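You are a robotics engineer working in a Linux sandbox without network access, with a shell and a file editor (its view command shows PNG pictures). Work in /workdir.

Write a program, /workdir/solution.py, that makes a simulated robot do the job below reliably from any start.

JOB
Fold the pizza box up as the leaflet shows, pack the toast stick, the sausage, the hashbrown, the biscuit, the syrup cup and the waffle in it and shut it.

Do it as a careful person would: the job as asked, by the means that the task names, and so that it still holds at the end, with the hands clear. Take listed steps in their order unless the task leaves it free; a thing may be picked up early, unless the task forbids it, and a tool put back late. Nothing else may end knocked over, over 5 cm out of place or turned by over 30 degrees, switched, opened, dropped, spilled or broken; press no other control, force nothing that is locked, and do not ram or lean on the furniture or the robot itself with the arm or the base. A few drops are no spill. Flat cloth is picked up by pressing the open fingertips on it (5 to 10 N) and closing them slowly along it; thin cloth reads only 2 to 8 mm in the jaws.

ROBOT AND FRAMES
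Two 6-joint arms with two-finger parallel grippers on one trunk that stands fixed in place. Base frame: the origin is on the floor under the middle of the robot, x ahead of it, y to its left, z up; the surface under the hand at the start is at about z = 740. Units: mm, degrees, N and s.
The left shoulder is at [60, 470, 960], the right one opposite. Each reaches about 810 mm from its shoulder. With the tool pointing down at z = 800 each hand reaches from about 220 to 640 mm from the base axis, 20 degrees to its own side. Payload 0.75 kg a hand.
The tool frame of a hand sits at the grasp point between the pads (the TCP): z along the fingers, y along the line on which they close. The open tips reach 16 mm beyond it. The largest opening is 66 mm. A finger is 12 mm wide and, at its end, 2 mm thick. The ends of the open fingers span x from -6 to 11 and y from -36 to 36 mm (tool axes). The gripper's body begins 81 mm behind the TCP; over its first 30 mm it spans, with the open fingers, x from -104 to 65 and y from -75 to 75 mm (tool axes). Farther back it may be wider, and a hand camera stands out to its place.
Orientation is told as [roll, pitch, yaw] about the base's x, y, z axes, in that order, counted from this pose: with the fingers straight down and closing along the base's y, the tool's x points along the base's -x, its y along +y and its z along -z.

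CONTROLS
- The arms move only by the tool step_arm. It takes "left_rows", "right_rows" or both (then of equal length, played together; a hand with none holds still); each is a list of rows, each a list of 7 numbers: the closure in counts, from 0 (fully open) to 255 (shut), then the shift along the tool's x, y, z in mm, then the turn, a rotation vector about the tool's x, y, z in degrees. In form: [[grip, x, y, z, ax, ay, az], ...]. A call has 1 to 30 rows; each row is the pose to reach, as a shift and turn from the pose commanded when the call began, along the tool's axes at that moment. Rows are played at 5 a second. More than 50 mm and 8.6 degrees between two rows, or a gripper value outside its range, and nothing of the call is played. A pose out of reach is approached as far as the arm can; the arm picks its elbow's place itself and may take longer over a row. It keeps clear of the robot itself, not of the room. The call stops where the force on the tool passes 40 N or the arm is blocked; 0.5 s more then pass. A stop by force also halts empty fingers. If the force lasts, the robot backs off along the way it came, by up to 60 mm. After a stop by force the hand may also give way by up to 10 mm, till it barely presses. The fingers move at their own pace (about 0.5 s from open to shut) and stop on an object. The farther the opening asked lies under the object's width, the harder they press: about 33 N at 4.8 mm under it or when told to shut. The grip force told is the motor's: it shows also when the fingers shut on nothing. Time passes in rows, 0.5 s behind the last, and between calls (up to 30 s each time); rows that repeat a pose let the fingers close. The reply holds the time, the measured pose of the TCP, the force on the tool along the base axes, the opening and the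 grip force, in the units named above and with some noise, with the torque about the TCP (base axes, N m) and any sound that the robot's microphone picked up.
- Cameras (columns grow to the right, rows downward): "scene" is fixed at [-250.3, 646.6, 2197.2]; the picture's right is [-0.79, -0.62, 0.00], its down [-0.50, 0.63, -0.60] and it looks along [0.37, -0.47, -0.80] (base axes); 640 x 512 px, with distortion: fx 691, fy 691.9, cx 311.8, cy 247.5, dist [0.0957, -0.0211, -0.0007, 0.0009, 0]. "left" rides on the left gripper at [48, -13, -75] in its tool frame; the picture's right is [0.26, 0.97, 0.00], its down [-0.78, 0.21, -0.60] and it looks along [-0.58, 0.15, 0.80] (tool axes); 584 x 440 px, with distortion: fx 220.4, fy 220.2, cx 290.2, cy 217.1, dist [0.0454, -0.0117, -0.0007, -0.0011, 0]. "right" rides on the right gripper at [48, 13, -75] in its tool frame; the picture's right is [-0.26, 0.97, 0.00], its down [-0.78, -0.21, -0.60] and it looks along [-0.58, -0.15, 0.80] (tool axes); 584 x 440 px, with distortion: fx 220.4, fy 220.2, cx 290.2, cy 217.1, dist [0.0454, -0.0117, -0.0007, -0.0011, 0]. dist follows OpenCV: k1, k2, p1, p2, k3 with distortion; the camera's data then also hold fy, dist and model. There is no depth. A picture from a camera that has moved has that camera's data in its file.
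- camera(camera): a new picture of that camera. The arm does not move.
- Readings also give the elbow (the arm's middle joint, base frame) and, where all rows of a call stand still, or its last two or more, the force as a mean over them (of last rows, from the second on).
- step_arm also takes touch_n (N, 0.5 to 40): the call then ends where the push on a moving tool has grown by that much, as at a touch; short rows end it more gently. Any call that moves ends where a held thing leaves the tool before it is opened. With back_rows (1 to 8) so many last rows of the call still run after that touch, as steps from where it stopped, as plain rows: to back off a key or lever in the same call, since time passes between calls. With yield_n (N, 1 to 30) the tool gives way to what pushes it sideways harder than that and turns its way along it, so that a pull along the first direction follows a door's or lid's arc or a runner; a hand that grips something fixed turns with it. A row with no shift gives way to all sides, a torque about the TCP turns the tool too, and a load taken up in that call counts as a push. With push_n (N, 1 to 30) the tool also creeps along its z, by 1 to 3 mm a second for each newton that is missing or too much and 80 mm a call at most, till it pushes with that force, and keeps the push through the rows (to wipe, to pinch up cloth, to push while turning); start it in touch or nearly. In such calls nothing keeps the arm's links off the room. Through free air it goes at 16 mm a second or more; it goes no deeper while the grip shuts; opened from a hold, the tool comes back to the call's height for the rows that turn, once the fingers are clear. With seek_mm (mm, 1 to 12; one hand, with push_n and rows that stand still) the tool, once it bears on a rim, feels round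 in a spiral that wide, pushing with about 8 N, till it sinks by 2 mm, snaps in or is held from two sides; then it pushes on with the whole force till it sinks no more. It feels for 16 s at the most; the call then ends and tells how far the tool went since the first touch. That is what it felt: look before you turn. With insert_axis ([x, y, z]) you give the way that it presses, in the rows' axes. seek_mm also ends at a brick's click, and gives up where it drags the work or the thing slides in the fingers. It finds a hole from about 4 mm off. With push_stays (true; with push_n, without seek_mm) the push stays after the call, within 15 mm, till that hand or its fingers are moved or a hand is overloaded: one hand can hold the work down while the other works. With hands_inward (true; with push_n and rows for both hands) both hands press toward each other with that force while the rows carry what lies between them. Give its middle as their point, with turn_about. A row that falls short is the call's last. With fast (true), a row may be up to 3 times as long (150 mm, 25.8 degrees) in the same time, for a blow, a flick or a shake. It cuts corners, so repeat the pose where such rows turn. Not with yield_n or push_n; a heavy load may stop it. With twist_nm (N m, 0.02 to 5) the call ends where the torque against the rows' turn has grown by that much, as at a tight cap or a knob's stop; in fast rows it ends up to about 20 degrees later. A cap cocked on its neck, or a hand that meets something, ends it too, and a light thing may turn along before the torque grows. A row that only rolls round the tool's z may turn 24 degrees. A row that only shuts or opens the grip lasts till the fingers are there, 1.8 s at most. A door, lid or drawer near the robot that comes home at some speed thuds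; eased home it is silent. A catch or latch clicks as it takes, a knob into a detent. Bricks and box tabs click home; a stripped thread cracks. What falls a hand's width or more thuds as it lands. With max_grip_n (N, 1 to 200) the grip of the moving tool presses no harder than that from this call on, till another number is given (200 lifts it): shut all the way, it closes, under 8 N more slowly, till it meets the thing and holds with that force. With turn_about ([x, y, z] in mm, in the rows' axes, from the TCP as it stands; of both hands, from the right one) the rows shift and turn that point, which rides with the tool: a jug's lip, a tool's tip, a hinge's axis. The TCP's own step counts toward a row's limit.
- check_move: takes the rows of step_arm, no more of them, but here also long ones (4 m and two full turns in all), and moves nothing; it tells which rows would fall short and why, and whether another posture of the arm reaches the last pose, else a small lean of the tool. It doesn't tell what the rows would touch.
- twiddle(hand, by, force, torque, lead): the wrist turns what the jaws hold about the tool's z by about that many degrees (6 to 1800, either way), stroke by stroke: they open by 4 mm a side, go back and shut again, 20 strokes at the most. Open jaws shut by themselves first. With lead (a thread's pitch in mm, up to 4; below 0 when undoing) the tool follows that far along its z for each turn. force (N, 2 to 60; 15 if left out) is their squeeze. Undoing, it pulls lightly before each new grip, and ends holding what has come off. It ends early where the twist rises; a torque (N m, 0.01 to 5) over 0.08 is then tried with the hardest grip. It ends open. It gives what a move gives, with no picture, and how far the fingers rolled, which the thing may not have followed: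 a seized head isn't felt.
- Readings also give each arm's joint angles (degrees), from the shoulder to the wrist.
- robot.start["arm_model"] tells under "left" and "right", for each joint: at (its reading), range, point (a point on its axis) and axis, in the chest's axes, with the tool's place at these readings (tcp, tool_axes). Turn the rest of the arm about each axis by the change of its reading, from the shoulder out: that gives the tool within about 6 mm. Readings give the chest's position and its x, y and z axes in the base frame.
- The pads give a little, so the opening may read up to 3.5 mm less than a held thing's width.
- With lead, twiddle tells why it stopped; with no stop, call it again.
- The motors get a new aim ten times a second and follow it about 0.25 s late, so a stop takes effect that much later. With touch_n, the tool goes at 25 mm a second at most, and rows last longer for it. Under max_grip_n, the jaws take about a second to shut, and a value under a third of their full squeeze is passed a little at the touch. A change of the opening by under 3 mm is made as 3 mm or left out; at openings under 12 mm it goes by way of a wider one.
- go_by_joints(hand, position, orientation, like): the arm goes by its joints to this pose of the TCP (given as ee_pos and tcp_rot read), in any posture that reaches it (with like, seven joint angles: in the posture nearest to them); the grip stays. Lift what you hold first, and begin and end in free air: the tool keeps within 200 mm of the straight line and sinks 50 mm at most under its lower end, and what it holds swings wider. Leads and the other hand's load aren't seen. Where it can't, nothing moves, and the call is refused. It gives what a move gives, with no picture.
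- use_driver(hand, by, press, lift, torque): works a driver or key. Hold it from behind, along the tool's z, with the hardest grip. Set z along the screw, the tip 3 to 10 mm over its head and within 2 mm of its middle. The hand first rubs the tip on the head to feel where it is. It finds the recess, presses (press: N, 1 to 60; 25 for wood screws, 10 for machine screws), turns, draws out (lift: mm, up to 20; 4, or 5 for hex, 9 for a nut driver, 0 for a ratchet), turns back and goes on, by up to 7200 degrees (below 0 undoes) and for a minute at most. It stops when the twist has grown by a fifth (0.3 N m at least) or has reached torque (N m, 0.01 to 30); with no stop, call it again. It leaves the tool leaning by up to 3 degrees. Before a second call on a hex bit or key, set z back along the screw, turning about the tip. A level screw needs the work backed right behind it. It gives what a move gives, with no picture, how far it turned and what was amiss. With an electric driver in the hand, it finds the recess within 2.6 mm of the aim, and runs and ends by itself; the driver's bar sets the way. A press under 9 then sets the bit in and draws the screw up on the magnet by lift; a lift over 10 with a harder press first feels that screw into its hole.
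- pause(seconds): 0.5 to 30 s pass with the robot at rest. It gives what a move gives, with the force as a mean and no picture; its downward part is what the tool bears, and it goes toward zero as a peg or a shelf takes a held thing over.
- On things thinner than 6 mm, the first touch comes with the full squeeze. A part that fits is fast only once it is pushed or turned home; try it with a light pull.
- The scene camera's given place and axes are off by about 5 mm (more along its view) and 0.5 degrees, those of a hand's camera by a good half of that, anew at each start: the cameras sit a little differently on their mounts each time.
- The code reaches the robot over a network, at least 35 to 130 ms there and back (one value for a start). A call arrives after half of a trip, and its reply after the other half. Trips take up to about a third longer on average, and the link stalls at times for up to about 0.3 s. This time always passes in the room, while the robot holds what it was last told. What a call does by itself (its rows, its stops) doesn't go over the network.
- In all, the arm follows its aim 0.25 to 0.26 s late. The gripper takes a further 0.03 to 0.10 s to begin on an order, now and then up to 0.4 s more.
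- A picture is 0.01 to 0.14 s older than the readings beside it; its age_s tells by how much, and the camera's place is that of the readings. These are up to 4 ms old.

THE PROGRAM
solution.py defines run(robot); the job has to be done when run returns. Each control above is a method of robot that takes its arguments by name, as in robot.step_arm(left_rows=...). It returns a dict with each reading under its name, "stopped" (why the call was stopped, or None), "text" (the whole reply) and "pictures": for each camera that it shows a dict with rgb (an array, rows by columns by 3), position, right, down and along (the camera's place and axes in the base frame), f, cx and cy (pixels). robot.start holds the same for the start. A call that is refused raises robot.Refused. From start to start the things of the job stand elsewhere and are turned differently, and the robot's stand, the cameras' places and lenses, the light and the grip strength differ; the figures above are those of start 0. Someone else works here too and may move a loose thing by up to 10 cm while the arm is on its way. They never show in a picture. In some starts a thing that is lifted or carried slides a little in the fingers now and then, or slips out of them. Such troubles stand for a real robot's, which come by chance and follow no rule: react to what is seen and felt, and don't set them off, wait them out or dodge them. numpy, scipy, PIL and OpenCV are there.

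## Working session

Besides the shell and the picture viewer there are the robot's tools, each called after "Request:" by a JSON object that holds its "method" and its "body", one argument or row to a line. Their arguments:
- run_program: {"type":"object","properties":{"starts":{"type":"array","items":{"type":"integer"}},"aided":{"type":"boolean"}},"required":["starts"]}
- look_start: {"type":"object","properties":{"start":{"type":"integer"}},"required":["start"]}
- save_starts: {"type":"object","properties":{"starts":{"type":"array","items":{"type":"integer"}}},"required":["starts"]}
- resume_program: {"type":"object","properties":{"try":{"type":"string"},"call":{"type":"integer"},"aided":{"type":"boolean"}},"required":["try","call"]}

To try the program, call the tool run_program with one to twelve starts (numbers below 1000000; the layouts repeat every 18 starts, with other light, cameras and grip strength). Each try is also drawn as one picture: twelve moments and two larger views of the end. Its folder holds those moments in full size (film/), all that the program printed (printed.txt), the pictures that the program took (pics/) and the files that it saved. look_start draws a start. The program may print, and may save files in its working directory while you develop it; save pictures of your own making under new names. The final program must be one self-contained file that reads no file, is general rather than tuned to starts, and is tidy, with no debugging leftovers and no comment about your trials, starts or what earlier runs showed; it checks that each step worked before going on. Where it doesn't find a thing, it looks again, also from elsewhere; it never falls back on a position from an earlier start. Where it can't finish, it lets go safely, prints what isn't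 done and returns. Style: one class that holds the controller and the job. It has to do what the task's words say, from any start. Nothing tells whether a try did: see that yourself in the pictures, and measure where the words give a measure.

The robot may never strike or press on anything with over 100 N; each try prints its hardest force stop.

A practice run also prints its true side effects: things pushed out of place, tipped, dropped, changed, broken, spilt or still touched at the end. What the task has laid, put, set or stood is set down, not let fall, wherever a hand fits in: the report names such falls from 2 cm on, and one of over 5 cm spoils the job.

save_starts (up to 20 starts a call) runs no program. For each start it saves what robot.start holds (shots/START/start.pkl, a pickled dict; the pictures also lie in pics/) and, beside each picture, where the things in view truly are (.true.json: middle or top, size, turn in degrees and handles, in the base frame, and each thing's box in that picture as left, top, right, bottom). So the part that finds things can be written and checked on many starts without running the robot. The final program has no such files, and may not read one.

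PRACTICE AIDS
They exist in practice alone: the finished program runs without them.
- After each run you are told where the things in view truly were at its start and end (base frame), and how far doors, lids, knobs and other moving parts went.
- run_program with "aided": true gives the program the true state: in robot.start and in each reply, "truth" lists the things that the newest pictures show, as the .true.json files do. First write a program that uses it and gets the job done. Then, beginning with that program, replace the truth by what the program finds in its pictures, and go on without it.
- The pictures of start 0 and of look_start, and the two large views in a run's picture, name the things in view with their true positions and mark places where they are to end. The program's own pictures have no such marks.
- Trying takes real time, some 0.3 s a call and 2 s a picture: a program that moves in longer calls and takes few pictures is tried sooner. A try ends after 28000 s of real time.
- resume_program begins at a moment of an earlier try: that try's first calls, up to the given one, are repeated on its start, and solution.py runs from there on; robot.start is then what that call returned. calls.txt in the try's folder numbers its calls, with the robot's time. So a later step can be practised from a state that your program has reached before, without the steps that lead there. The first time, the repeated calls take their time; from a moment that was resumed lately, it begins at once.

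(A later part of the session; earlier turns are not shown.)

```bash
cd /workdir; wc -l src/*.py; cat mk.sh; cat v/sub.py; cat src/c_vision.py
```

```text
   345 src/a_head.py
   288 src/b_motion.py
   346 src/c_vision.py
   174 src/c_wplace.py
   296 src/d_fold.py
   383 src/e_walls.py
   347 src/f_food.py
   116 src/x_job.py
   161 src/z_dev.py
  2456 total
#!/bin/bash
# usage: mk.sh experiment.py [resume mark files...]
cd /workdir
e=$1; shift
R="["; for m in "$@"; do R="$R'/workdir/$m',"; done; R="$R]"
{ cat src/[a-x]_*.py; echo; echo "RESUME = $R"; cat src/z_dev.py; echo; cat exp/common.py; echo; cat exp/$e; } > solution.py
python3 -m py_compile solution.py
for m in "$@"; do python3 -c "
import pickle;print('$m: resume at call',pickle.load(open('$m','rb'))['calls'])"; done
date
def sub(path, pairs):
    path='/workdir/src/'+path
    s=open(path).read()
    for a,b in pairs:
        if isinstance(a,tuple):
            i=s.index(a[0]); k=s.index(a[1],i) if a[1] else len(s); s=s[:i]+b+s[k:]
        else:
            assert s.count(a)==1,(path,a,s.count(a)); s=s.replace(a,b)
    open(path,'w').write(s)
    # ------------------------------------------------------------------ seeing

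    def shoot(self, name):
        """A new picture, with the joint angles and the mount of the camera that took it."""
        picture = dict(self.call("camera", camera=name)["pictures"][name], name=name)
        picture["rgb"] = tinted(picture["rgb"], self.gains.get(name, 1))
        if name in HANDS:
            tip, tool = self.read_pose(name)
            picture["joints"] = self.read_joints(name)
            picture["mount"] = ((picture["position"] - tip) @ tool, tool.T @ camera_axes(picture))
        else:
            picture["arms"] = [np.concatenate(part) for part in zip(*(arm_balls(hand, self.joints(hand), OPEN) for hand in HANDS))]
        return picture

    def camera_pose(self, picture, state=None):
        """The camera's true place and axes."""
        state = self.state if state is None else state
        name = picture["name"]
        if name == "scene":
            return picture["position"] + state[SCENE][:3], turn(state[SCENE][3:]) @ camera_axes(picture)
        tip, tool = forward(name, picture["joints"] + state[JOINTS[name]])
        tool = turn(state[WOBBLE][3:]) @ tool @ turn(state[MOUNT[name]])
        place, axes = picture["mount"]
        return tip + state[WOBBLE][:3] + tool @ (place + self.camera_shift[name]), tool @ axes

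    def project(self, picture, points, state=None):
        place, axes = self.camera_pose(picture, state)
        return pixels(picture, (points - place) @ axes)

    def sight_fingers(self, pictures):
        """Finds how a hand's camera sits, from the edges of the open fingers in its pictures."""
        lines = []
        for s in (-1, 1):
            lines += [((2.5, 33 * s, 0), (-3.5, 33 * s, 0), Z), ((-5.6, 33 * s, -4.7), (-9.6, 33 * s, -57.7), -X),
                      ((6.05, 37.6 * s, -4.7), (10.9, 46.9 * s, -27.7), Y * s)]
        points = np.concatenate([np.linspace(a, b, 8) for a, b, _ in lines])
        ways = np.repeat([unit(vec(*b) - vec(*a)) for a, b, _ in lines], 8, 0)
        outs = np.repeat([out for _, _, out in lines], 8, 0)
        first = pictures[0]
        red = np.mean([cv2.GaussianBlur(p["rgb"][..., 0].astype(np.float32), (0, 0), 0.7) for p in pictures], 0)
        place, axes = first["mount"]
        shift = vec(0, 0, -1.7)

        def seen(offset, at=points):
            return pixels(first, (at - place - offset) @ axes)

        for span in (18, 10, 5, 3):
            spot = seen(shift)
            normal = unit(seen(shift, points + ways) - spot)[:, ::-1] * [-1, 1]
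            normal *= np.sign(((seen(shift, points + outs) - spot) * normal).sum(1))[:, None]
            steps = np.arange(-span - 2, span + 2.01, 0.25)
            line = sample(red, spot[:, None] + steps[:, None] * normal[:, None])
            rise = (line[:, 12:-4] - line[:, 4:-12]) / (line[:, :-16] + 30)
            found = rise.max(1) > 0.25
            target = spot + steps[8:-8][rise.argmax(1), None] * normal
            for _ in range(5):
                miss = ((target - seen(shift)) * normal).sum(1)
                slope = np.stack([((seen(shift + d) - seen(shift)) * normal).sum(1) for d in np.eye(3)], 1)
                weight = found / (1 + (miss / max(0.5, span / 5)) ** 2)
                shift = shift + np.linalg.solve(slope.T @ (slope * weight[:, None]) + np.eye(3) / 50,
                                                slope.T @ (weight * miss) - shift / 50)
        self.camera_shift[first["name"]] = shift

    def learn_colours(self, pictures):
        """Balances a camera's white on the card, in these pictures too, and notes the colour of the table's wood."""
        name = pictures[0]["name"]
        card = np.concatenate([p["rgb"][self.silhouette(p, self.state, PANELS) > 0] for p in pictures]).astype(float)
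        card = card[(card.min(1) > 70) & (card.max(1) < 250) & (card[:, 0] < 1.6 * card[:, 2])]
        if len(card) < 500:
            raise Failed(f"the {name} camera doesn't see the box")
        gains = CARD_COLOUR * np.median(card[:, 1:2] / card, 0)
        self.gains[name] = self.gains.get(name, 1) * gains
        for picture in pictures:
            picture["rgb"] = tinted(picture["rgb"], gains)
        colours = np.array([self.colours(picture["rgb"], 1.5) for picture in pictures])
        wooden = (colours[..., 0] > 0.25) & (colours[..., 1] > 0.3) & (colours[..., 2] > np.log(50))
        self.wood[name] = np.median(colours[wooden], 0)

    def calibrate(self, pictures):
        """Learns how a hand and its camera sit, from views of the box."""
        self.sight_fingers(pictures)
        self.learn_colours(pictures)
        name, before = pictures[0]["name"], (self.state, self.covariance)
        for first in range(len(pictures)):
            self.state, self.covariance = map(np.copy, before)
            good = 0
            for picture in pictures[first:] + pictures[:first]:
                with suppress(Failed):
                    self.observe(picture)
                    good += 1
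            if good >= 4 - (first > 2):
                return self.surveyed.add(name)
        self.state, self.covariance = before
        raise Failed(f"the {name} hand's camera doesn't see the box")

    def top_view(self, picture, height, corner, size, scale):
        """The picture as seen from straight above at that height; rows run along x, columns along y."""
        x, y = np.meshgrid(*(corner[i] + np.arange(0, size[i], scale) for i in (0, 1)), indexing="ij")
        place, axes = self.camera_pose(picture)
        points = (np.stack([x, y, np.full_like(x, height)], -1) - place) @ axes
        spot = pixels(picture, points).astype(np.float32)
        spot[np.hypot(points[..., 0], points[..., 1]) > 1.8 * points[..., 2]] = -9
        return cv2.remap(picture["rgb"], spot[..., 0], spot[..., 1], cv2.INTER_LINEAR)

    def find_blank(self, picture):
        """The best match of the flat blank anywhere on the table: its score and the box's pose."""
        corner, scale, half = vec(-250, -1150), 5.0, 72
        view = self.top_view(picture, TABLE + CARD, corner, (1400, 2100), scale).astype(np.float32)
        warmth = np.log((view[..., 0] + 8) / (view[..., 2] + 8))
        card = ((warmth < 0.42) & (view[..., 2] > 85)).astype(np.float32)
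        wood = ((warmth > 0.55) & (view[..., 0] > 60)).astype(np.float32)
        middle = vec(0, -90, 0)
        best = (-1,)
        for yaw in range(-180, 180, 3):
            shape = np.zeros((2 * half + 1,) * 2, np.uint8)
            for *_, outline in PANELS.values():
                points = (np.c_[outline, np.zeros(len(outline))] - middle) @ turn(Z * yaw).T / scale + half
                cv2.fillPoly(shape, [np.round(points[:, 1::-1]).astype(np.int32)], 1)
            rim = cv2.dilate(shape, np.ones((7, 7))) - shape
            score = cv2.matchTemplate(card - wood, np.float32(shape / shape.sum() - 0.5 * rim / rim.sum()),
                                      cv2.TM_CCORR) / 1.5
            row, column = np.unravel_index(score.argmax(), score.shape)
            best = max(best, (score.max(), yaw, row, column))
        score, yaw, row, column = best
        return score, vec(*corner + (vec(row, column) + half) * scale - (turn(Z * yaw) @ middle)[:2], yaw)

    def map_table(self, pictures):
        """Maps how far each place lies from the table's rim and from the things that stand on it."""
        shape = tuple(int(size / MAP_STEP) for size in MAP_SIZE)
        places = np.dstack([*np.indices(shape) * MAP_STEP + MAP_CORNER[:, None, None], np.full(shape, TABLE)])
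        blank, unseen = np.zeros(shape, np.uint8), np.ones(shape, bool)
        for *_, outline in PANELS.values():
            corners = np.array([self.at(x, y, 0)[:2] for x, y in outline])
            cv2.fillPoly(blank, [np.int32((corners - MAP_CORNER)[:, ::-1] / MAP_STEP + 0.5)], 1)
        around = cv2.dilate(blank, np.ones((21, 21))) > blank
        table = cv2.dilate(blank, np.ones((5, 5)))
        for picture in pictures:
            view = self.top_view(picture, TABLE, MAP_CORNER, MAP_SIZE, MAP_STEP)
            red, green, blue = cv2.split(cv2.GaussianBlur(view.astype(np.float32), (0, 0), 0.7) + 8)
            hue, warmth = np.log(red / green), np.log(red / blue)
            usual = around & (warmth > PALE)
            light = np.log(red / np.median(red[usual]))  # glare makes wood paler, but also lighter
            table |= ((warmth > PALE) & (warmth + 2 * excess(light) > 0.65 * np.median(warmth[usual])) & (light > -0.5)
                      & (np.abs(hue - np.median(hue[usual])) < 0.17 + excess(light) / 3))
            eye, (middles, radii) = self.camera_pose(picture)[0], picture["arms"]
            aside = ((middles - eye) ** 2).sum(1) - (unit(places - eye) @ (middles - eye).T) ** 2
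            unseen &= (aside < (radii + 20) ** 2).any(-1) | (cv2.erode(view.max(-1), np.ones((5, 5))) == 0)
        parts = cv2.connectedComponents(cv2.morphologyEx(table, cv2.MORPH_OPEN, np.ones((7, 7))))[1]
        table = parts == np.median(parts[blank > 0])
        free = table | unseen & (depth_map(table) > -70)
        free[:int(np.median(table[:, blank.any(0)].argmax(0))) + 6] = True
        _, things, sizes, _ = cv2.connectedComponentsWithStats(np.uint8(~free))
        free |= sizes[things, cv2.CC_STAT_AREA] * MAP_STEP ** 2 < 60 ** 2  # specks of glare
        board = self.things["board"]
        free &= outline_distance((places - board[:3]) @ turn(Z * board[3]), THINGS["board"].size, 0) > 0
        self.room, self.support = depth_map(free), depth_map(table)

    def forget(self, where, spread):
        """Widens the doubt about a part of the state."""
        index = np.atleast_1d(np.arange(STATE_SIZE)[where])
        self.covariance[index, index] += np.square(spread)

    def assume(self, name, angle, spread):
        """Takes a fold to be at an angle, whatever was thought of it."""
        self.covariance[FOLD[name], :] = self.covariance[:, FOLD[name]] = 0
        self.state[FOLD[name]] = angle
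        self.forget(FOLD[name], spread)

    def edge_points(self, state, local):
        poses = panel_poses(state)
        points = np.zeros_like(local)
        for name, (rotation, shift) in poses.items():
            mine = EDGE_PANEL == name
            points[mine] = local[mine] @ rotation.T + shift
        return points

    def hidden(self, eye, points, state):
        """Which of the box's edge points don't show: on a flat crease, or behind a food or another panel."""
        covered = (EDGE_FOLD >= 0) & (state[EDGE_FOLD] < 60)
        for name, pose in self.things.items():
            if name in PACKING:
                size, corner = THINGS[name][:2]
                for height in (pose[2] + 3, pose[2] + size[2]):
                    share = (height - eye[2]) / (points[:, 2] - eye[2])
                    hit = (eye + (points - eye) * share[:, None] - pose[:3]) @ turn(Z * pose[3])
                    covered |= (share > 0) & (share < 1.05) & (outline_distance(hit, size, corner) < 8)
        for name, (rotation, shift) in panel_poses(state).items():
            a, b = (eye - shift) @ rotation - Z * CARD / 2, (points - shift) @ rotation - Z * CARD / 2
            crosses = (a[2] * b[:, 2] < 0) & (np.abs(b[:, 2]) > CARD / 2 + 0.5) & (EDGE_PANEL != name)
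            outline = np.float32(PANELS[name][3])
            for i in np.flatnonzero(crosses & ~covered):
                hit = a + (b[i] - a) * a[2] / (a[2] - b[i, 2])
                covered[i] = cv2.pointPolygonTest(outline, (hit[0], hit[1]), True) > -3
        return covered

    @staticmethod
    def tints(picture):
        """The picture's blue, in which card is bright, and its warmth, in which wood is."""
        rgb = cv2.GaussianBlur(picture["rgb"].astype(np.float32), (0, 0), 0.7)
        return rgb[..., 2], np.log((rgb[..., 0] + 8) / (rgb[..., 2] + 8))

    def search(self, picture, panels, step):
        """The state with the box moved, by some steps of that many mm, to where its outline best parts card from wood."""
        blue, warmth = self.tints(picture)
        card, wood = (warmth < PALE) & (blue > 55), warmth > WARM
        eye, axes = self.camera_pose(picture)
        points = self.edge_points(self.state, EDGE_PLACE + Z * CARD / 2)
        out = self.edge_points(self.state, EDGE_PLACE + Z * CARD / 2 + EDGE_OUT) - points
        pick = np.flatnonzero(~self.hidden(eye, points, self.state) & np.isin(EDGE_PANEL, panels))[::2]
        ray = unit(points - eye)
        out = unit(out - ray * (out * ray).sum(1, keepdims=True))
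        margin = (0.7 * step + 2 * np.linalg.norm(points - eye, axis=1) / picture["f"])[:, None]
        steps = np.arange(-10, 11)
        shifts = np.stack(np.meshgrid(steps, steps, [0]), -1).reshape(-1, 1, 3)
        middle, best = self.at(0, 0, 0), (-np.inf,)
        for yaw in np.arange(-8, 9) * 0.35 * step:
            spots = []
            for side in (-1, 1):
                moved = ((points + side * margin * out)[pick] - middle) @ turn(Z * yaw).T + middle + shifts * step
                ahead = (moved - eye) @ axes
                spot = np.round(pixels(picture, ahead)).astype(int)
                inside = np.all((spot >= 0) & (spot < card.shape[::-1]), -1) & in_view(ahead)
                spots.append((spot[..., 1] * inside, spot[..., 0] * inside))
            score = ((card[spots[0]] & wood[spots[1]]).sum(1) - 0.5 * (wood[spots[0]] & inside).sum(1)
                     - 0.5 * np.linalg.norm(shifts[:, 0], axis=1) - 1.5 * abs(yaw) / step)
            best = max(best, (score.max(), *shifts[score.argmax(), 0, :2] * step, yaw))
        state = self.state.copy()
        state[BOX] += best[1:]
        return state

    def silhouette(self, picture, state, panels):
        """The part of the picture that these panels cover, less a narrow rim."""
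        eye, axes = self.camera_pose(picture, state)
        poses, mask = panel_poses(state), np.zeros(picture["rgb"].shape[:2], np.uint8)
        for name in panels:
            corners, (rotation, shift) = np.array(PANELS[name][3]), poses[name]
            rim = np.concatenate(np.linspace(corners, np.roll(corners, -1, 0), 12, axis=1))
            ahead = (rim @ rotation[:, :2].T + shift - eye) @ axes
            if in_view(ahead).sum() > 2:
                cv2.fillPoly(mask, [np.int32(pixels(picture, ahead[in_view(ahead)]) + 0.5)], 1)
        return np.float32(cv2.erode(mask, np.ones((5, 5))))

    def fit_edges(self, picture, state, prior, panels):
        """Fits the state, from a guess, to the cut edges of these panels."""
        blue, warmth = self.tints(picture)
        trust = np.linalg.inv(self.covariance)
        loose = np.diag(self.covariance) > 1e-4
        for limit in (24, 14, 8, 5, 3, 3):
            eye, axes = self.camera_pose(picture, state)
            floor = self.edge_points(state, EDGE_PLACE)
            up = self.edge_points(state, EDGE_PLACE + Z) - floor
            local = EDGE_PLACE + np.outer(((eye - floor) * up).sum(1) > 0, Z * CARD)

            def seen(state, at=local):
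                return self.project(picture, self.edge_points(state, at), state)

            spot = seen(state)
            normal = unit(seen(state, local + EDGE_WAY) - spot)[:, ::-1] * [-1, 1]
            normal *= np.sign(((seen(state, local + EDGE_OUT) - spot) * normal).sum(1))[:, None]
            slope = np.zeros((len(spot), STATE_SIZE))
            slope[:, loose] = np.stack([((seen(state + d) - spot) * normal).sum(1) / 0.01
                                        for d in np.eye(STATE_SIZE)[loose] * 0.01], 1)
            points = self.edge_points(state, local)
            visible = (np.isin(EDGE_PANEL, panels) & in_view((points - eye) @ axes) & ~self.hidden(eye, points, state)
                       & np.all((spot > 4) & (spot < vec(*blue.shape[::-1]) - 5), 1))
            doubt = np.sqrt(np.einsum("ij,jk,ik->i", slope, self.covariance, slope))
            span = np.minimum(limit, 3 + 3 * doubt)[:, None]
            steps = np.arange(-limit - 4, limit + 4.01, 0.5)
            where = spot[:, None] + steps[:, None] * normal[:, None]
            b, w = sample(blue, where), sample(warmth, where)
            steps = steps[8:-8]
            fall = b[:, 6:-10] - b[:, 10:-6]
            card_ends = (w[:, 2:-14] < PALE) & (b[:, 2:-14] > 55) & (np.maximum(w[:, 13:-3], w[:, 16:]) > w[:, 2:-14] + 0.25)
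            score = fall * card_ends * (np.abs(steps) <= span) * (1 - 0.3 * (steps / span) ** 2)
            k, i = score[:, 1:-1].argmax(1) + 1, np.arange(len(spot))
            before, peak, after = fall[i, k - 1], fall[i, k], fall[i, k + 1]
            usable = visible & (score[i, k] > 12) & (peak >= before) & (peak >= after)
            miss = steps[k] + 0.25 * (before - after) / np.minimum(before - 2 * peak + after, -1e-6)
            step = np.zeros(STATE_SIZE)
            for round_ in range(6):
                noise = max(0.5, limit / (3 + 1.5 * round_))
                weight = usable * 0.2 / noise ** 2 / (1 + ((miss - slope @ step) / noise) ** 2) ** 2
                posterior = np.linalg.inv(slope.T @ (slope * weight[:, None]) + trust)
                step = posterior @ (slope.T @ (weight * miss) - trust @ (state - prior))
            state = state + step
        wooden = (w > np.interp(b, [35, 55], [0.66, WARM])) & (b > 15)  # card in shade is rather warm too
        wrong = visible & wooden[:, :6].all(1) & (sample(self.silhouette(picture, state, panels), where[:, 2]) > 0.5)
        return Fit(state, (posterior + posterior.T) / 2, (usable & (np.abs(miss - slope @ step) < 1.2)).sum(), wrong.sum())

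    def observe(self, picture, least=16, wary=3):
        """Corrects the state by a picture of the box, trying several guesses where the doubt is wide. The foods
        in the box go along. The least number of edge points must fit, and `wary` more for each that lies on wood."""
        self.state[WOBBLE] = 0
        self.covariance[WOBBLE, :] = self.covariance[:, WOBBLE] = 0
        self.forget(WOBBLE, [0.7, 0.7, 0.7, 0.2, 0.2, 0.2])
        for index in FOLD.values():  # a standing panel may have crept
            if self.state[index] > 20 and self.covariance[index, index] > FIXED:
                self.covariance[index, index] = max(self.covariance[index, index], 5)
        doubt = np.sqrt(np.diag(self.covariance))
        unsure = [name for name in CREASES if doubt[FOLD[name]] > 10]
        panels = [name for name in PANELS if not any(name in family(other) for other in unsure)]
        guesses = [self.state] + [self.search(picture, panels, step)
                                  for step, spread in ((3.5, 1), (11.0, 10)) if doubt[BOX][2] > spread]
        wrist = np.eye(STATE_SIZE)[JOINTS.get(picture["name"], slice(0))][3:] * doubt
        if wrist.max(initial=0) > 2:
            guesses += [self.state + 1.6 * vec(*signs) @ wrist for signs in product((-1, 0, 1), repeat=3) if sum(signs) % 2]

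        def best_of(fits):
            return max(fits, key=lambda fit: fit.right - fit.wrong - SURPRISE * (
                (fit.state - self.state) @ np.linalg.solve(self.covariance, fit.state - self.state)))

        best = known = best_of(self.fit_edges(picture, guess, self.state, panels) for guess in guesses)
        for name in unsure:
            panels += [name] + [other for other in family(name) if other not in unsure]
            folds, angles = (LID, LID_POSES) if name == "lid" else ([FOLD[name]], [[0], [35], [65], [90]])
            guesses = np.tile([best.state, self.state], (len(angles) + 1, 1, 1))
            guesses[1:, :, folds] = np.array(angles)[:, None]
            best = best_of(self.fit_edges(picture, guess, prior, panels) for guess, prior in guesses)
        self.seen(picture, best)
        for fit in (best, known):
            if fit.right >= least + wary * fit.wrong:
                inside = {name: (self.local(pose[:3]), pose[3] - self.state[BOX][2])
                          for name, pose in self.things.items() if name in PACKING and pose[2] == TABLE + CARD}
                self.state, self.covariance = fit.state, fit.covariance
                self.things.update({name: vec(*self.at(*place), yaw + self.state[BOX][2]) for name, (place, yaw) in inside.items()})
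                return
        raise Failed("the box isn't where it was")

    # ------------------------------------------------------------------ the box's frame

    def at(self, x, y, z):
        """A point of the box's frame in the base frame."""
        return turn(Z * self.state[BOX][2]) @ vec(x, y, z) + vec(*self.state[BOX][:2], TABLE)

    def way(self, x, y, z):
        return turn(Z * self.state[BOX][2]) @ vec(x, y, z)

    def local(self, point):
        return (point - self.at(0, 0, 0)) @ turn(Z * self.state[BOX][2])

    def tool(self, along, closing):
        """Tool axes with the fingers along one direction of the box's frame, closing along another."""
        z = unit(self.way(*along))
        x = unit(np.cross(self.way(*closing), z))
        return np.array([x, np.cross(z, x), z]).T
```

```bash
cd /workdir; cat src/f_food.py
```

```text
    # ------------------------------------------------------------------ finding the foods

    def solids(self, panels=CREASES, foods=()):
        """These panels and foods as slabs: axes, middles, sizes and corner radii."""
        poses, slabs = panel_poses(self.state), []
        for name in panels:
            low, high = np.min(PANELS[name][3], 0), np.max(PANELS[name][3], 0)
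            rotation, shift = poses[name]
            slabs.append((rotation, rotation @ vec(*(low + high) / 2, CARD / 2) + shift, vec(*high - low, CARD), 0))
        for name in foods:
            pose, (size, corner, *_) = self.things[name], THINGS[name]
            slabs.append((turn(Z * pose[3]), pose[:3] + Z * size[2] / 2, size, corner))
        return [np.array(part, float) for part in zip(*slabs)]

    def ground(self, place):
        """The height of what lies under a place: the box's floor, the board or the table."""
        if np.abs(self.local(vec(*place[:2], 0))[:2]).max() < 98:
            return TABLE + CARD
        board, size = self.things["board"], THINGS["board"].size
        return TABLE + size[2] * (outline_distance((vec(*place[:2], 0) - board[:3]) @ turn(Z * board[3]), size, 0) < 0)

    @staticmethod
    def colours(rgb, blur):
        """A picture's redness, yellowness and brightness."""
        red, green, blue = cv2.split(np.log(cv2.GaussianBlur(rgb.astype(np.float32), (0, 0), blur) + 8))
        return np.stack([red - green, green - blue, green], -1)

    def match(self, name, picture, near, span):
        """The best match, within a span of a place, of a thing that lies at that place's height: score and pose.

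        It goes by the thing's colour and grain, by the edge of its top and by the waffle's pockets.
        """
        (size, corner, tint, grain, glares, brim), wood = THINGS[name], self.wood[picture["name"]]
        scale = 5.0 if name == "board" else 2.5 if span > 30 else 1.25
        half = int(np.hypot(*size[:2]) / 2 / scale) + 5
        origin = near[:2] - span - half * scale
        view = self.top_view(picture, near[2] + brim, origin, [2 * (span + half * scale)] * 2, scale)
        sharp = self.colours(view, 1.2 / scale)
        colours = np.minimum(self.colours(view, 1.6 / scale) - wood, VIVID)

        def likeness(colour, spread):
            return np.exp(-0.5 * (((colours - np.minimum(colour, VIVID)) / spread) ** 2).sum(-1))

        alike = (np.max([likeness(glazed(tint, wood, glare), (0.075, 0.2, 0.45)) for glare in glares], 0)
                 * (1 - likeness(0, (0.06, 0.09, 0.3))))
        relief = (sharp - self.colours(view, 4 / scale))[..., 2]
        rough = cv2.GaussianBlur(np.abs(relief), (0, 0), 6 / scale)[half:-half, half:-half]
        unlike = 0.25 * excess(np.abs(np.log((rough + 0.01) / (grain + 0.01))) - 0.45) * (name != "board")
        features = np.float32(np.dstack([alike, *edge_ways(sharp / EDGE_STEP / scale), np.tanh(relief / 0.15)]))
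        grid = np.stack(np.meshgrid(*[np.arange(-half, half + 1) * scale] * 2, indexing="ij"), -1)
        best = (-np.inf,)
        for yaw in np.arange(0, symmetry(name), 3 if symmetry(name) > 15 else 15):
            places = grid @ turn(Z * yaw)[:2, :2]
            distance = outline_distance(places, size, corner)
            inside = np.clip(0.5 - distance / scale, 0, 1) * (distance > -28)
            rim, line = (distance > 1) & (distance < 5 + 2 * scale), np.exp(-(distance / scale) ** 2)
            pockets = np.cos(2 * np.pi / POCKET * places).sum(-1) * (distance < -2.5) * (name == "waffle")
            model = np.dstack([inside / inside.sum() - rim / rim.sum(), *0.5 * edge_ways(9 * distance[..., None]) * line / line.sum(),
                               0.6 * pockets / inside.sum()])
            score = cv2.matchTemplate(features, np.float32(model), cv2.TM_CCORR) - unlike
            row, column = np.unravel_index(score.argmax(), score.shape)
            best = max(best, (score.max(), yaw, row, column))
        score, yaw, row, column = best
        return score, vec(*origin + (vec(row, column) + half) * scale, near[2], yaw)

    def sight(self, name, picture, near, span):
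        """Looks for a food in a picture, about a place; notes where it lies and tells whether it was seen."""
        score, pose = self.match(name, picture, vec(*near[:2], self.ground(near)), span)
        score, pose = self.match(name, picture, vec(*pose[:2], self.ground(pose)), 25)
        self.spotted(name, picture, score, pose)
        seen = score > max(0.48, *(self.match(other, picture, pose, 25)[0] for other in PACKING if other != name))
        if seen:
            self.things[name] = pose
        return seen

    def find_board(self, picture):
        """Finds the board by the foods that lie on it."""
        above = vec(470, 60, TABLE + THINGS["board"].size[2])
        middle = np.median([self.match(name, picture, above, 450)[1] for name in PACKING], 0)
        self.things["board"] = self.match("board", picture, vec(*middle[:2], TABLE), 100)[1]

    def sight_closely(self, hand, name, near):
        """Looks for a food under a hand. Glare may hide it, so the hand also looks from a little aside."""
        tip, tool = forward(hand, self.aim[hand])
        inward = unit((SHOULDER[hand] - tip) * [1, 1, 0])
        for aside in (0 * Z, 45 * inward + 10 * Z, 25 * inward + 45 * np.cross(Z, inward) + 25 * Z):
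            if aside.any():
                self.move(hand, (tip + aside, tool))
            if self.sight(name, self.shoot(hand), near, 125):
                return
        if not self.sight(name, self.shoot("scene"), near, 125):
            raise Failed(f"the {name} isn't where it was")

    def sight_tray(self, picture):
        """Finds the box as this picture's camera sees it: about where it is thought to be, else farther off."""
        self.forget(BOX, [6, 6, 2])
        with suppress(Failed):
            return self.observe(picture, 12 if picture["name"] in HANDS else 60, wary=2)
        known = self.covariance.copy()
        try:
            self.forget(BOX, [40, 40, 12])
            self.observe(picture, 45 if picture["name"] in HANDS else 90, wary=2)
        except Failed:
            self.covariance = known
            raise

    def sight_laid(self, hand, names):
        """Looks from a hand over the box for the box and these foods in it; what doesn't show stays as it was known."""
        picture = self.shoot(hand)
        with suppress(Failed):
            self.sight_tray(picture)
            for name in names:
                self.sight(name, picture, self.at(0, 0, 0), 90)

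    def survey_foods(self, names):
        """Finds the board and these foods anywhere within reach: with the scene camera, else with the left hand's."""
        self.step_aside()
        picture, middle = self.shoot("scene"), vec(470, 60, TABLE)
        try:
            self.sight_tray(picture)
        except Failed:
            self.relocate()
        score, board = self.match("board", picture, self.things["board"], 110)
        if score > 0.5:
            self.things["board"] = board
        missing = [name for name in names if not self.sight(name, picture, middle, 450)]
        tray, board = self.at(0, 0, 0), self.things["board"][:3]
        for place in (tray, (tray + board) / 2, board):
            if missing:
                self.overlook(place)
                picture = self.shoot("left")
                missing = [name for name in missing if not self.sight(name, picture, place, 190)]
        if missing:
            raise Failed(f"the {missing[0]} can't be found")

    def overlook(self, place):
        """Brings the left hand's camera over a place, or as near to it as it gets."""
        radial = (place - SHOULDER["left"]) * [1, 1, 0]
        tip = SHOULDER["left"] + unit(radial) * np.clip(np.linalg.norm(radial) + 15, 330, 625)
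        heading = np.degrees(np.arctan2(radial[1], radial[0]))
        self.park("right")
        self.travel("left", vec(max(tip[0], BEAM + 90), tip[1], TABLE + 150),
                    turn(Z * heading) @ turn(Y * -16) @ DOWN, OPEN)

    # ------------------------------------------------------------------ packing

    @staticmethod
    def holding(name, pose, grip, height=0.0):
        """The hand's pose when it holds a food: turned about it, leaning along it and rolled across it."""
        (yaw, lean, roll), (_, width, thickness) = grip, THINGS[name].size
        tool = turn(Z * (pose[3] + yaw)) @ turn(X * roll) @ turn(Y * lean) @ DOWN
        lowest = 4 + abs(lean) / 14 + abs(tool[2, 1]) * width / 2
        return pose[:3] + Z * (thickness / 2 + height) + tool[:, 2] * (thickness / 2 - lowest) / -tool[2, 2], tool

    def grips(self, hand, name, pose, spare):
        """For each lean, a hand's cheapest grip on a food at a pose, with its cost. The jaws are that much
        wider than the food."""
        solids = self.solids(foods=[other for other in PACKING if other != name])
        width = THINGS[name].size[1]
        rolls = np.array([0, 1, -1] if symmetry(name) > 15 else [0]) * min(350 / width, 13)

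        def cost(grip):
            tip, tool = self.holding(name, pose, grip)
            strain = self.strain(hand, [(tip, tool), (vec(*tip[:2], CARRY + 4), tool)], alone=True)
            if strain == np.inf:
                return strain
            gap = clearance(*arm_balls(hand, inverse(hand, tip, tool), min(width + spare, OPEN)), solids)
            return strain / 2 + abs(grip[1]) / 4 + 35 * bool(grip[2]) + 6 * excess(2 - gap) + 15 * excess(-3 - gap)

        return {lean: min((cost(grip), grip) for grip in product(range(0, 360, symmetry(name)), [lean], rolls))
                for lean in (0, 12, -12, 22, -22, 32, -32, 40)}

    @staticmethod
    def core(name, pose):
        """Balls that fill a food at a pose: their middles and their radius."""
        length, width, height = THINGS[name].size
        return pose[:3] + Z * height / 2 + np.outer([-1, 0, 1], turn(Z * pose[3])[:, 0] * (length - width) / 2), width / 2

    def stopovers(self, name):
        """Free poses between the arms, where one can set a food down for the other."""
        length, width, _ = THINGS[name].size
        solids = self.solids(foods=[other for other in PACKING if other != name])
        places = sorted(product(range(280, 600, 30), range(-240, 241, 30)),
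                        key=lambda place: max(np.hypot(*(place - SHOULDER[hand][:2])) for hand in HANDS))
        found = []
        for place, yaw in product(places, range(0, symmetry(name), 45)):
            pose, axes = vec(*place, self.ground(place), yaw), turn(Z * yaw)
            corners = [pose[:3] + axes @ vec(a * (length / 2 + 4), b * (width / 2 + 14), 0) for a, b in product((1, -1), (1, -1))]
            firm = pose[2] > TABLE or min(on_map(self.room, np.array(corners)).min(), on_map(self.support, np.array(corners)).min() - 25) > 0
            if firm and all(self.ground(corner) == pose[2] for corner in corners) and clearance(*self.core(name, pose), solids) > 14:
                found.append(pose)
                if len(found) == 30:
                    break
        return found

    def slot(self, name):
        return vec(*self.at(*PACKING[name], CARD), self.state[BOX][2] + 90)

    def in_the_way(self, name, others):
        """Those of the other foods that lie in a food's place."""
        return {other for other in others
                if other != name and clearance(*self.core(name, self.slot(name)), self.solids((), [other])) < 1}

    def berth(self, name, laid):
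        """A food's place, moved a little away from the laid foods that come close to it; None if they leave no room."""
        solids = self.solids(SIDES, laid)
        poses = [self.slot(name) + [*self.way(x, y, 0), 0] for x in range(-4, 5, 2) for y in range(-6, 7, 2)]
        gaps = np.array([clearance(*self.core(name, pose), solids) for pose in poses])
        best = np.argmin(np.linalg.norm(poses - self.slot(name), axis=1) + 3 * excess(4 - gaps))
        return poses[best] if gaps[best] >= 1 else None

    def plan_transfer(self, name, waiting):
        """The cheapest way of bringing a food to its place, or to a stopover from which it can be brought there.
        There is none while another waiting food lies in that place."""
        def grips(pose, spare):
            return {hand: self.grips(hand, name, pose, spare) for hand in HANDS}

        def best(takes, puts, goal):
            return min((Transfer(cost + puts[hand][lean][0], name, hand, grip, puts[hand][lean][1], goal)
                        for hand in HANDS for lean, (cost, grip) in takes[hand].items()), key=lambda plan: plan.cost)

        if self.in_the_way(name, waiting):
            return Transfer(np.inf, name, *[None] * 4)
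        takes, puts = grips(self.things[name], 16), grips(self.slot(name), 7)
        plans = [best(takes, puts, self.slot(name))]
        if plans[0].cost > 40 + sum(min(cost for hand in HANDS for cost, _ in ways[hand].values()) for ways in (takes, puts)):
            for pose in self.stopovers(name):
                there = grips(pose, 16)
                first = best(takes, there, pose)
                plans.append(first._replace(cost=first.cost + 40 + best(there, puts, pose).cost))
        return min(plans, key=lambda plan: plan.cost)

    def next_transfer(self, names):
        """The plan for the first of these foods that is easy to pack, else for the easiest."""
        plans = []
        for name in names:
            plans.append(self.plan_transfer(name, names))
            if plans[-1].cost < 190:
                break
        plan = min(plans, key=lambda plan: plan.cost)
        if plan.cost == np.inf:
            raise Failed(f"the {plan.name} is out of reach")
        return plan

    def pick_up(self, plan):
        """Takes a food, unless the hand's camera shows that it doesn't lie where the plan has it; tells which."""
        name, hand = plan.name, plan.hand
        expected, width = self.things[name], THINGS[name].size[1]
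        tip, tool = self.holding(name, expected, plan.take)
        self.travel(hand, vec(*tip[:2], CARRY + 4), tool, OPEN, height=CARRY + 4)
        self.sight_closely(hand, name, expected)
        pose = self.things[name]
        pose[3] = expected[3] + wrap(pose[3] - expected[3], symmetry(name)) * (symmetry(name) > 15)
        holding = partial(self.holding, name, pose, plan.take)
        if np.linalg.norm(pose[:3] - expected[:3]) > 28 or abs(pose[3] - expected[3]) > 14 or not self.reaches(hand, *holding(), 1):
            return False
        self.move(hand, (*holding(45), min(width + 18, OPEN)), holding(26), speed=12)
        self.settle(hand)
        self.move(hand, holding(), speed=7)
        self.settle(hand, tries=2)
        self.squeeze = 4.0
        self.grip(hand, 0, rows=6)
        self.tell("gripped " + name, hand)
        if not 0.7 * width < self.opening(hand) < width + 6:
            raise Failed(f"the {name} isn't between the fingers")
        tip, tool = holding()
        corners = np.array(list(product((-0.5, 0.5), (-0.5, 0.5), (0, 1)))) * THINGS[name].size
        self.cargo = (pose[:3] + corners @ turn(Z * pose[3]).T - tip) @ tool
        return True

    def carry(self, hand, pose, name, grip):
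        """Brings the food that a hand holds over a pose, sets it down there and rises."""
        holding = partial(self.holding, name, pose, grip)
        tip, tool = holding()
        self.travel(hand, vec(*tip[:2], CARRY), tool, height=CARRY)
        self.move(hand, holding(55), holding(30), speed=12)
        self.settle(hand)
        self.move(hand, holding(1.5), speed=6)
        self.settle(hand, tries=2)
        self.tell("lowered " + name, hand)
        self.cargo, self.things[name] = self.cargo[:0], pose
        self.grip(hand, min(max(self.opening(hand), THINGS[name].size[1]) + 7, OPEN), rows=3)
        self.move(hand, holding(26), speed=7)
        self.move(hand, holding(55), (*holding(CARRY - pose[2]), OPEN), speed=15)

    def transfer(self, plan, laid):
        """Carries a food to its place in the box or to a stopover, and sees where it has come to lie; tells
        whether it was set down. A food already laid that turns out to be in that place must be laid anew first.
        On trouble, a food that is still held goes back to where it came from."""
        _, name, hand, take, put, goal = plan
        self.park(HANDS[hand == "left"])
        if np.array_equal(goal, self.slot(name)):
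            tip, tool = self.holding(name, goal, put)
            self.travel(hand, vec(*tip[:2], CARRY + 25), tool, OPEN, height=CARRY + 25)
            self.sight_laid(hand, laid)
            goal = self.berth(name, laid)
            if goal is None:
                laid -= self.in_the_way(name, laid)
                return False
        if not self.pick_up(plan):
            return False
        origin = self.things[name]
        try:
            self.move(hand, self.holding(name, origin, take, 20), speed=7)
            self.carry(hand, goal, name, put)
        except Failed:
            if len(self.cargo) and self.holds(hand):
                self.carry(hand, origin, name, take)
            raise
        finally:
            self.cargo = self.cargo[:0]
        self.sight_closely(hand, name, goal)
        return True

    def packed(self, name, slack):
        """Whether a food lies near its place, and clear of where the wings and the flap go."""
        pose, (size, corner, *_) = self.things[name], THINGS[name]
        axes = turn(Z * (pose[3] - self.state[BOX][2]))[:2, :2]
        extent = np.abs(axes) @ (vec(*size[:2]) / 2 - corner) + corner
        return (np.linalg.norm(pose[:2] - self.slot(name)[:2]) < 14 + 4 * slack
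                and np.all(np.abs(self.local(pose[:3])[:2] + [0, 8]) + extent < vec(85, 94) + slack))

    def pack(self):
        """Packs the foods one by one. Before each, the box and the waiting foods are looked for anew."""
        tries, laid = dict.fromkeys(PACKING, 0), set()

        def waiting():
            return [name for name in PACKING if name not in laid or not self.packed(name, 4 * (tries[name] > 3))]

        def pack_next():
            self.survey_foods(waiting())
            if waiting():
                plan = self.next_transfer(waiting())
                self.log("plan", round(plan.cost), plan.name, plan.hand, vec(*plan.take), vec(*plan.put), self.local(plan.goal[:3]))
                tries[plan.name] += 1
                laid.discard(plan.name)
                if self.transfer(plan, laid):
                    laid.add(plan.name)
                if not waiting():
                    self.overlook(self.at(0, 0, 0))
                    self.sight_laid("left", PACKING)

        while waiting():
            if max(tries[name] for name in waiting()) > 6:
                raise Failed(f"the {max(waiting(), key=tries.get)} isn't packed")
            self.attempt(pack_next, tries=4)
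```

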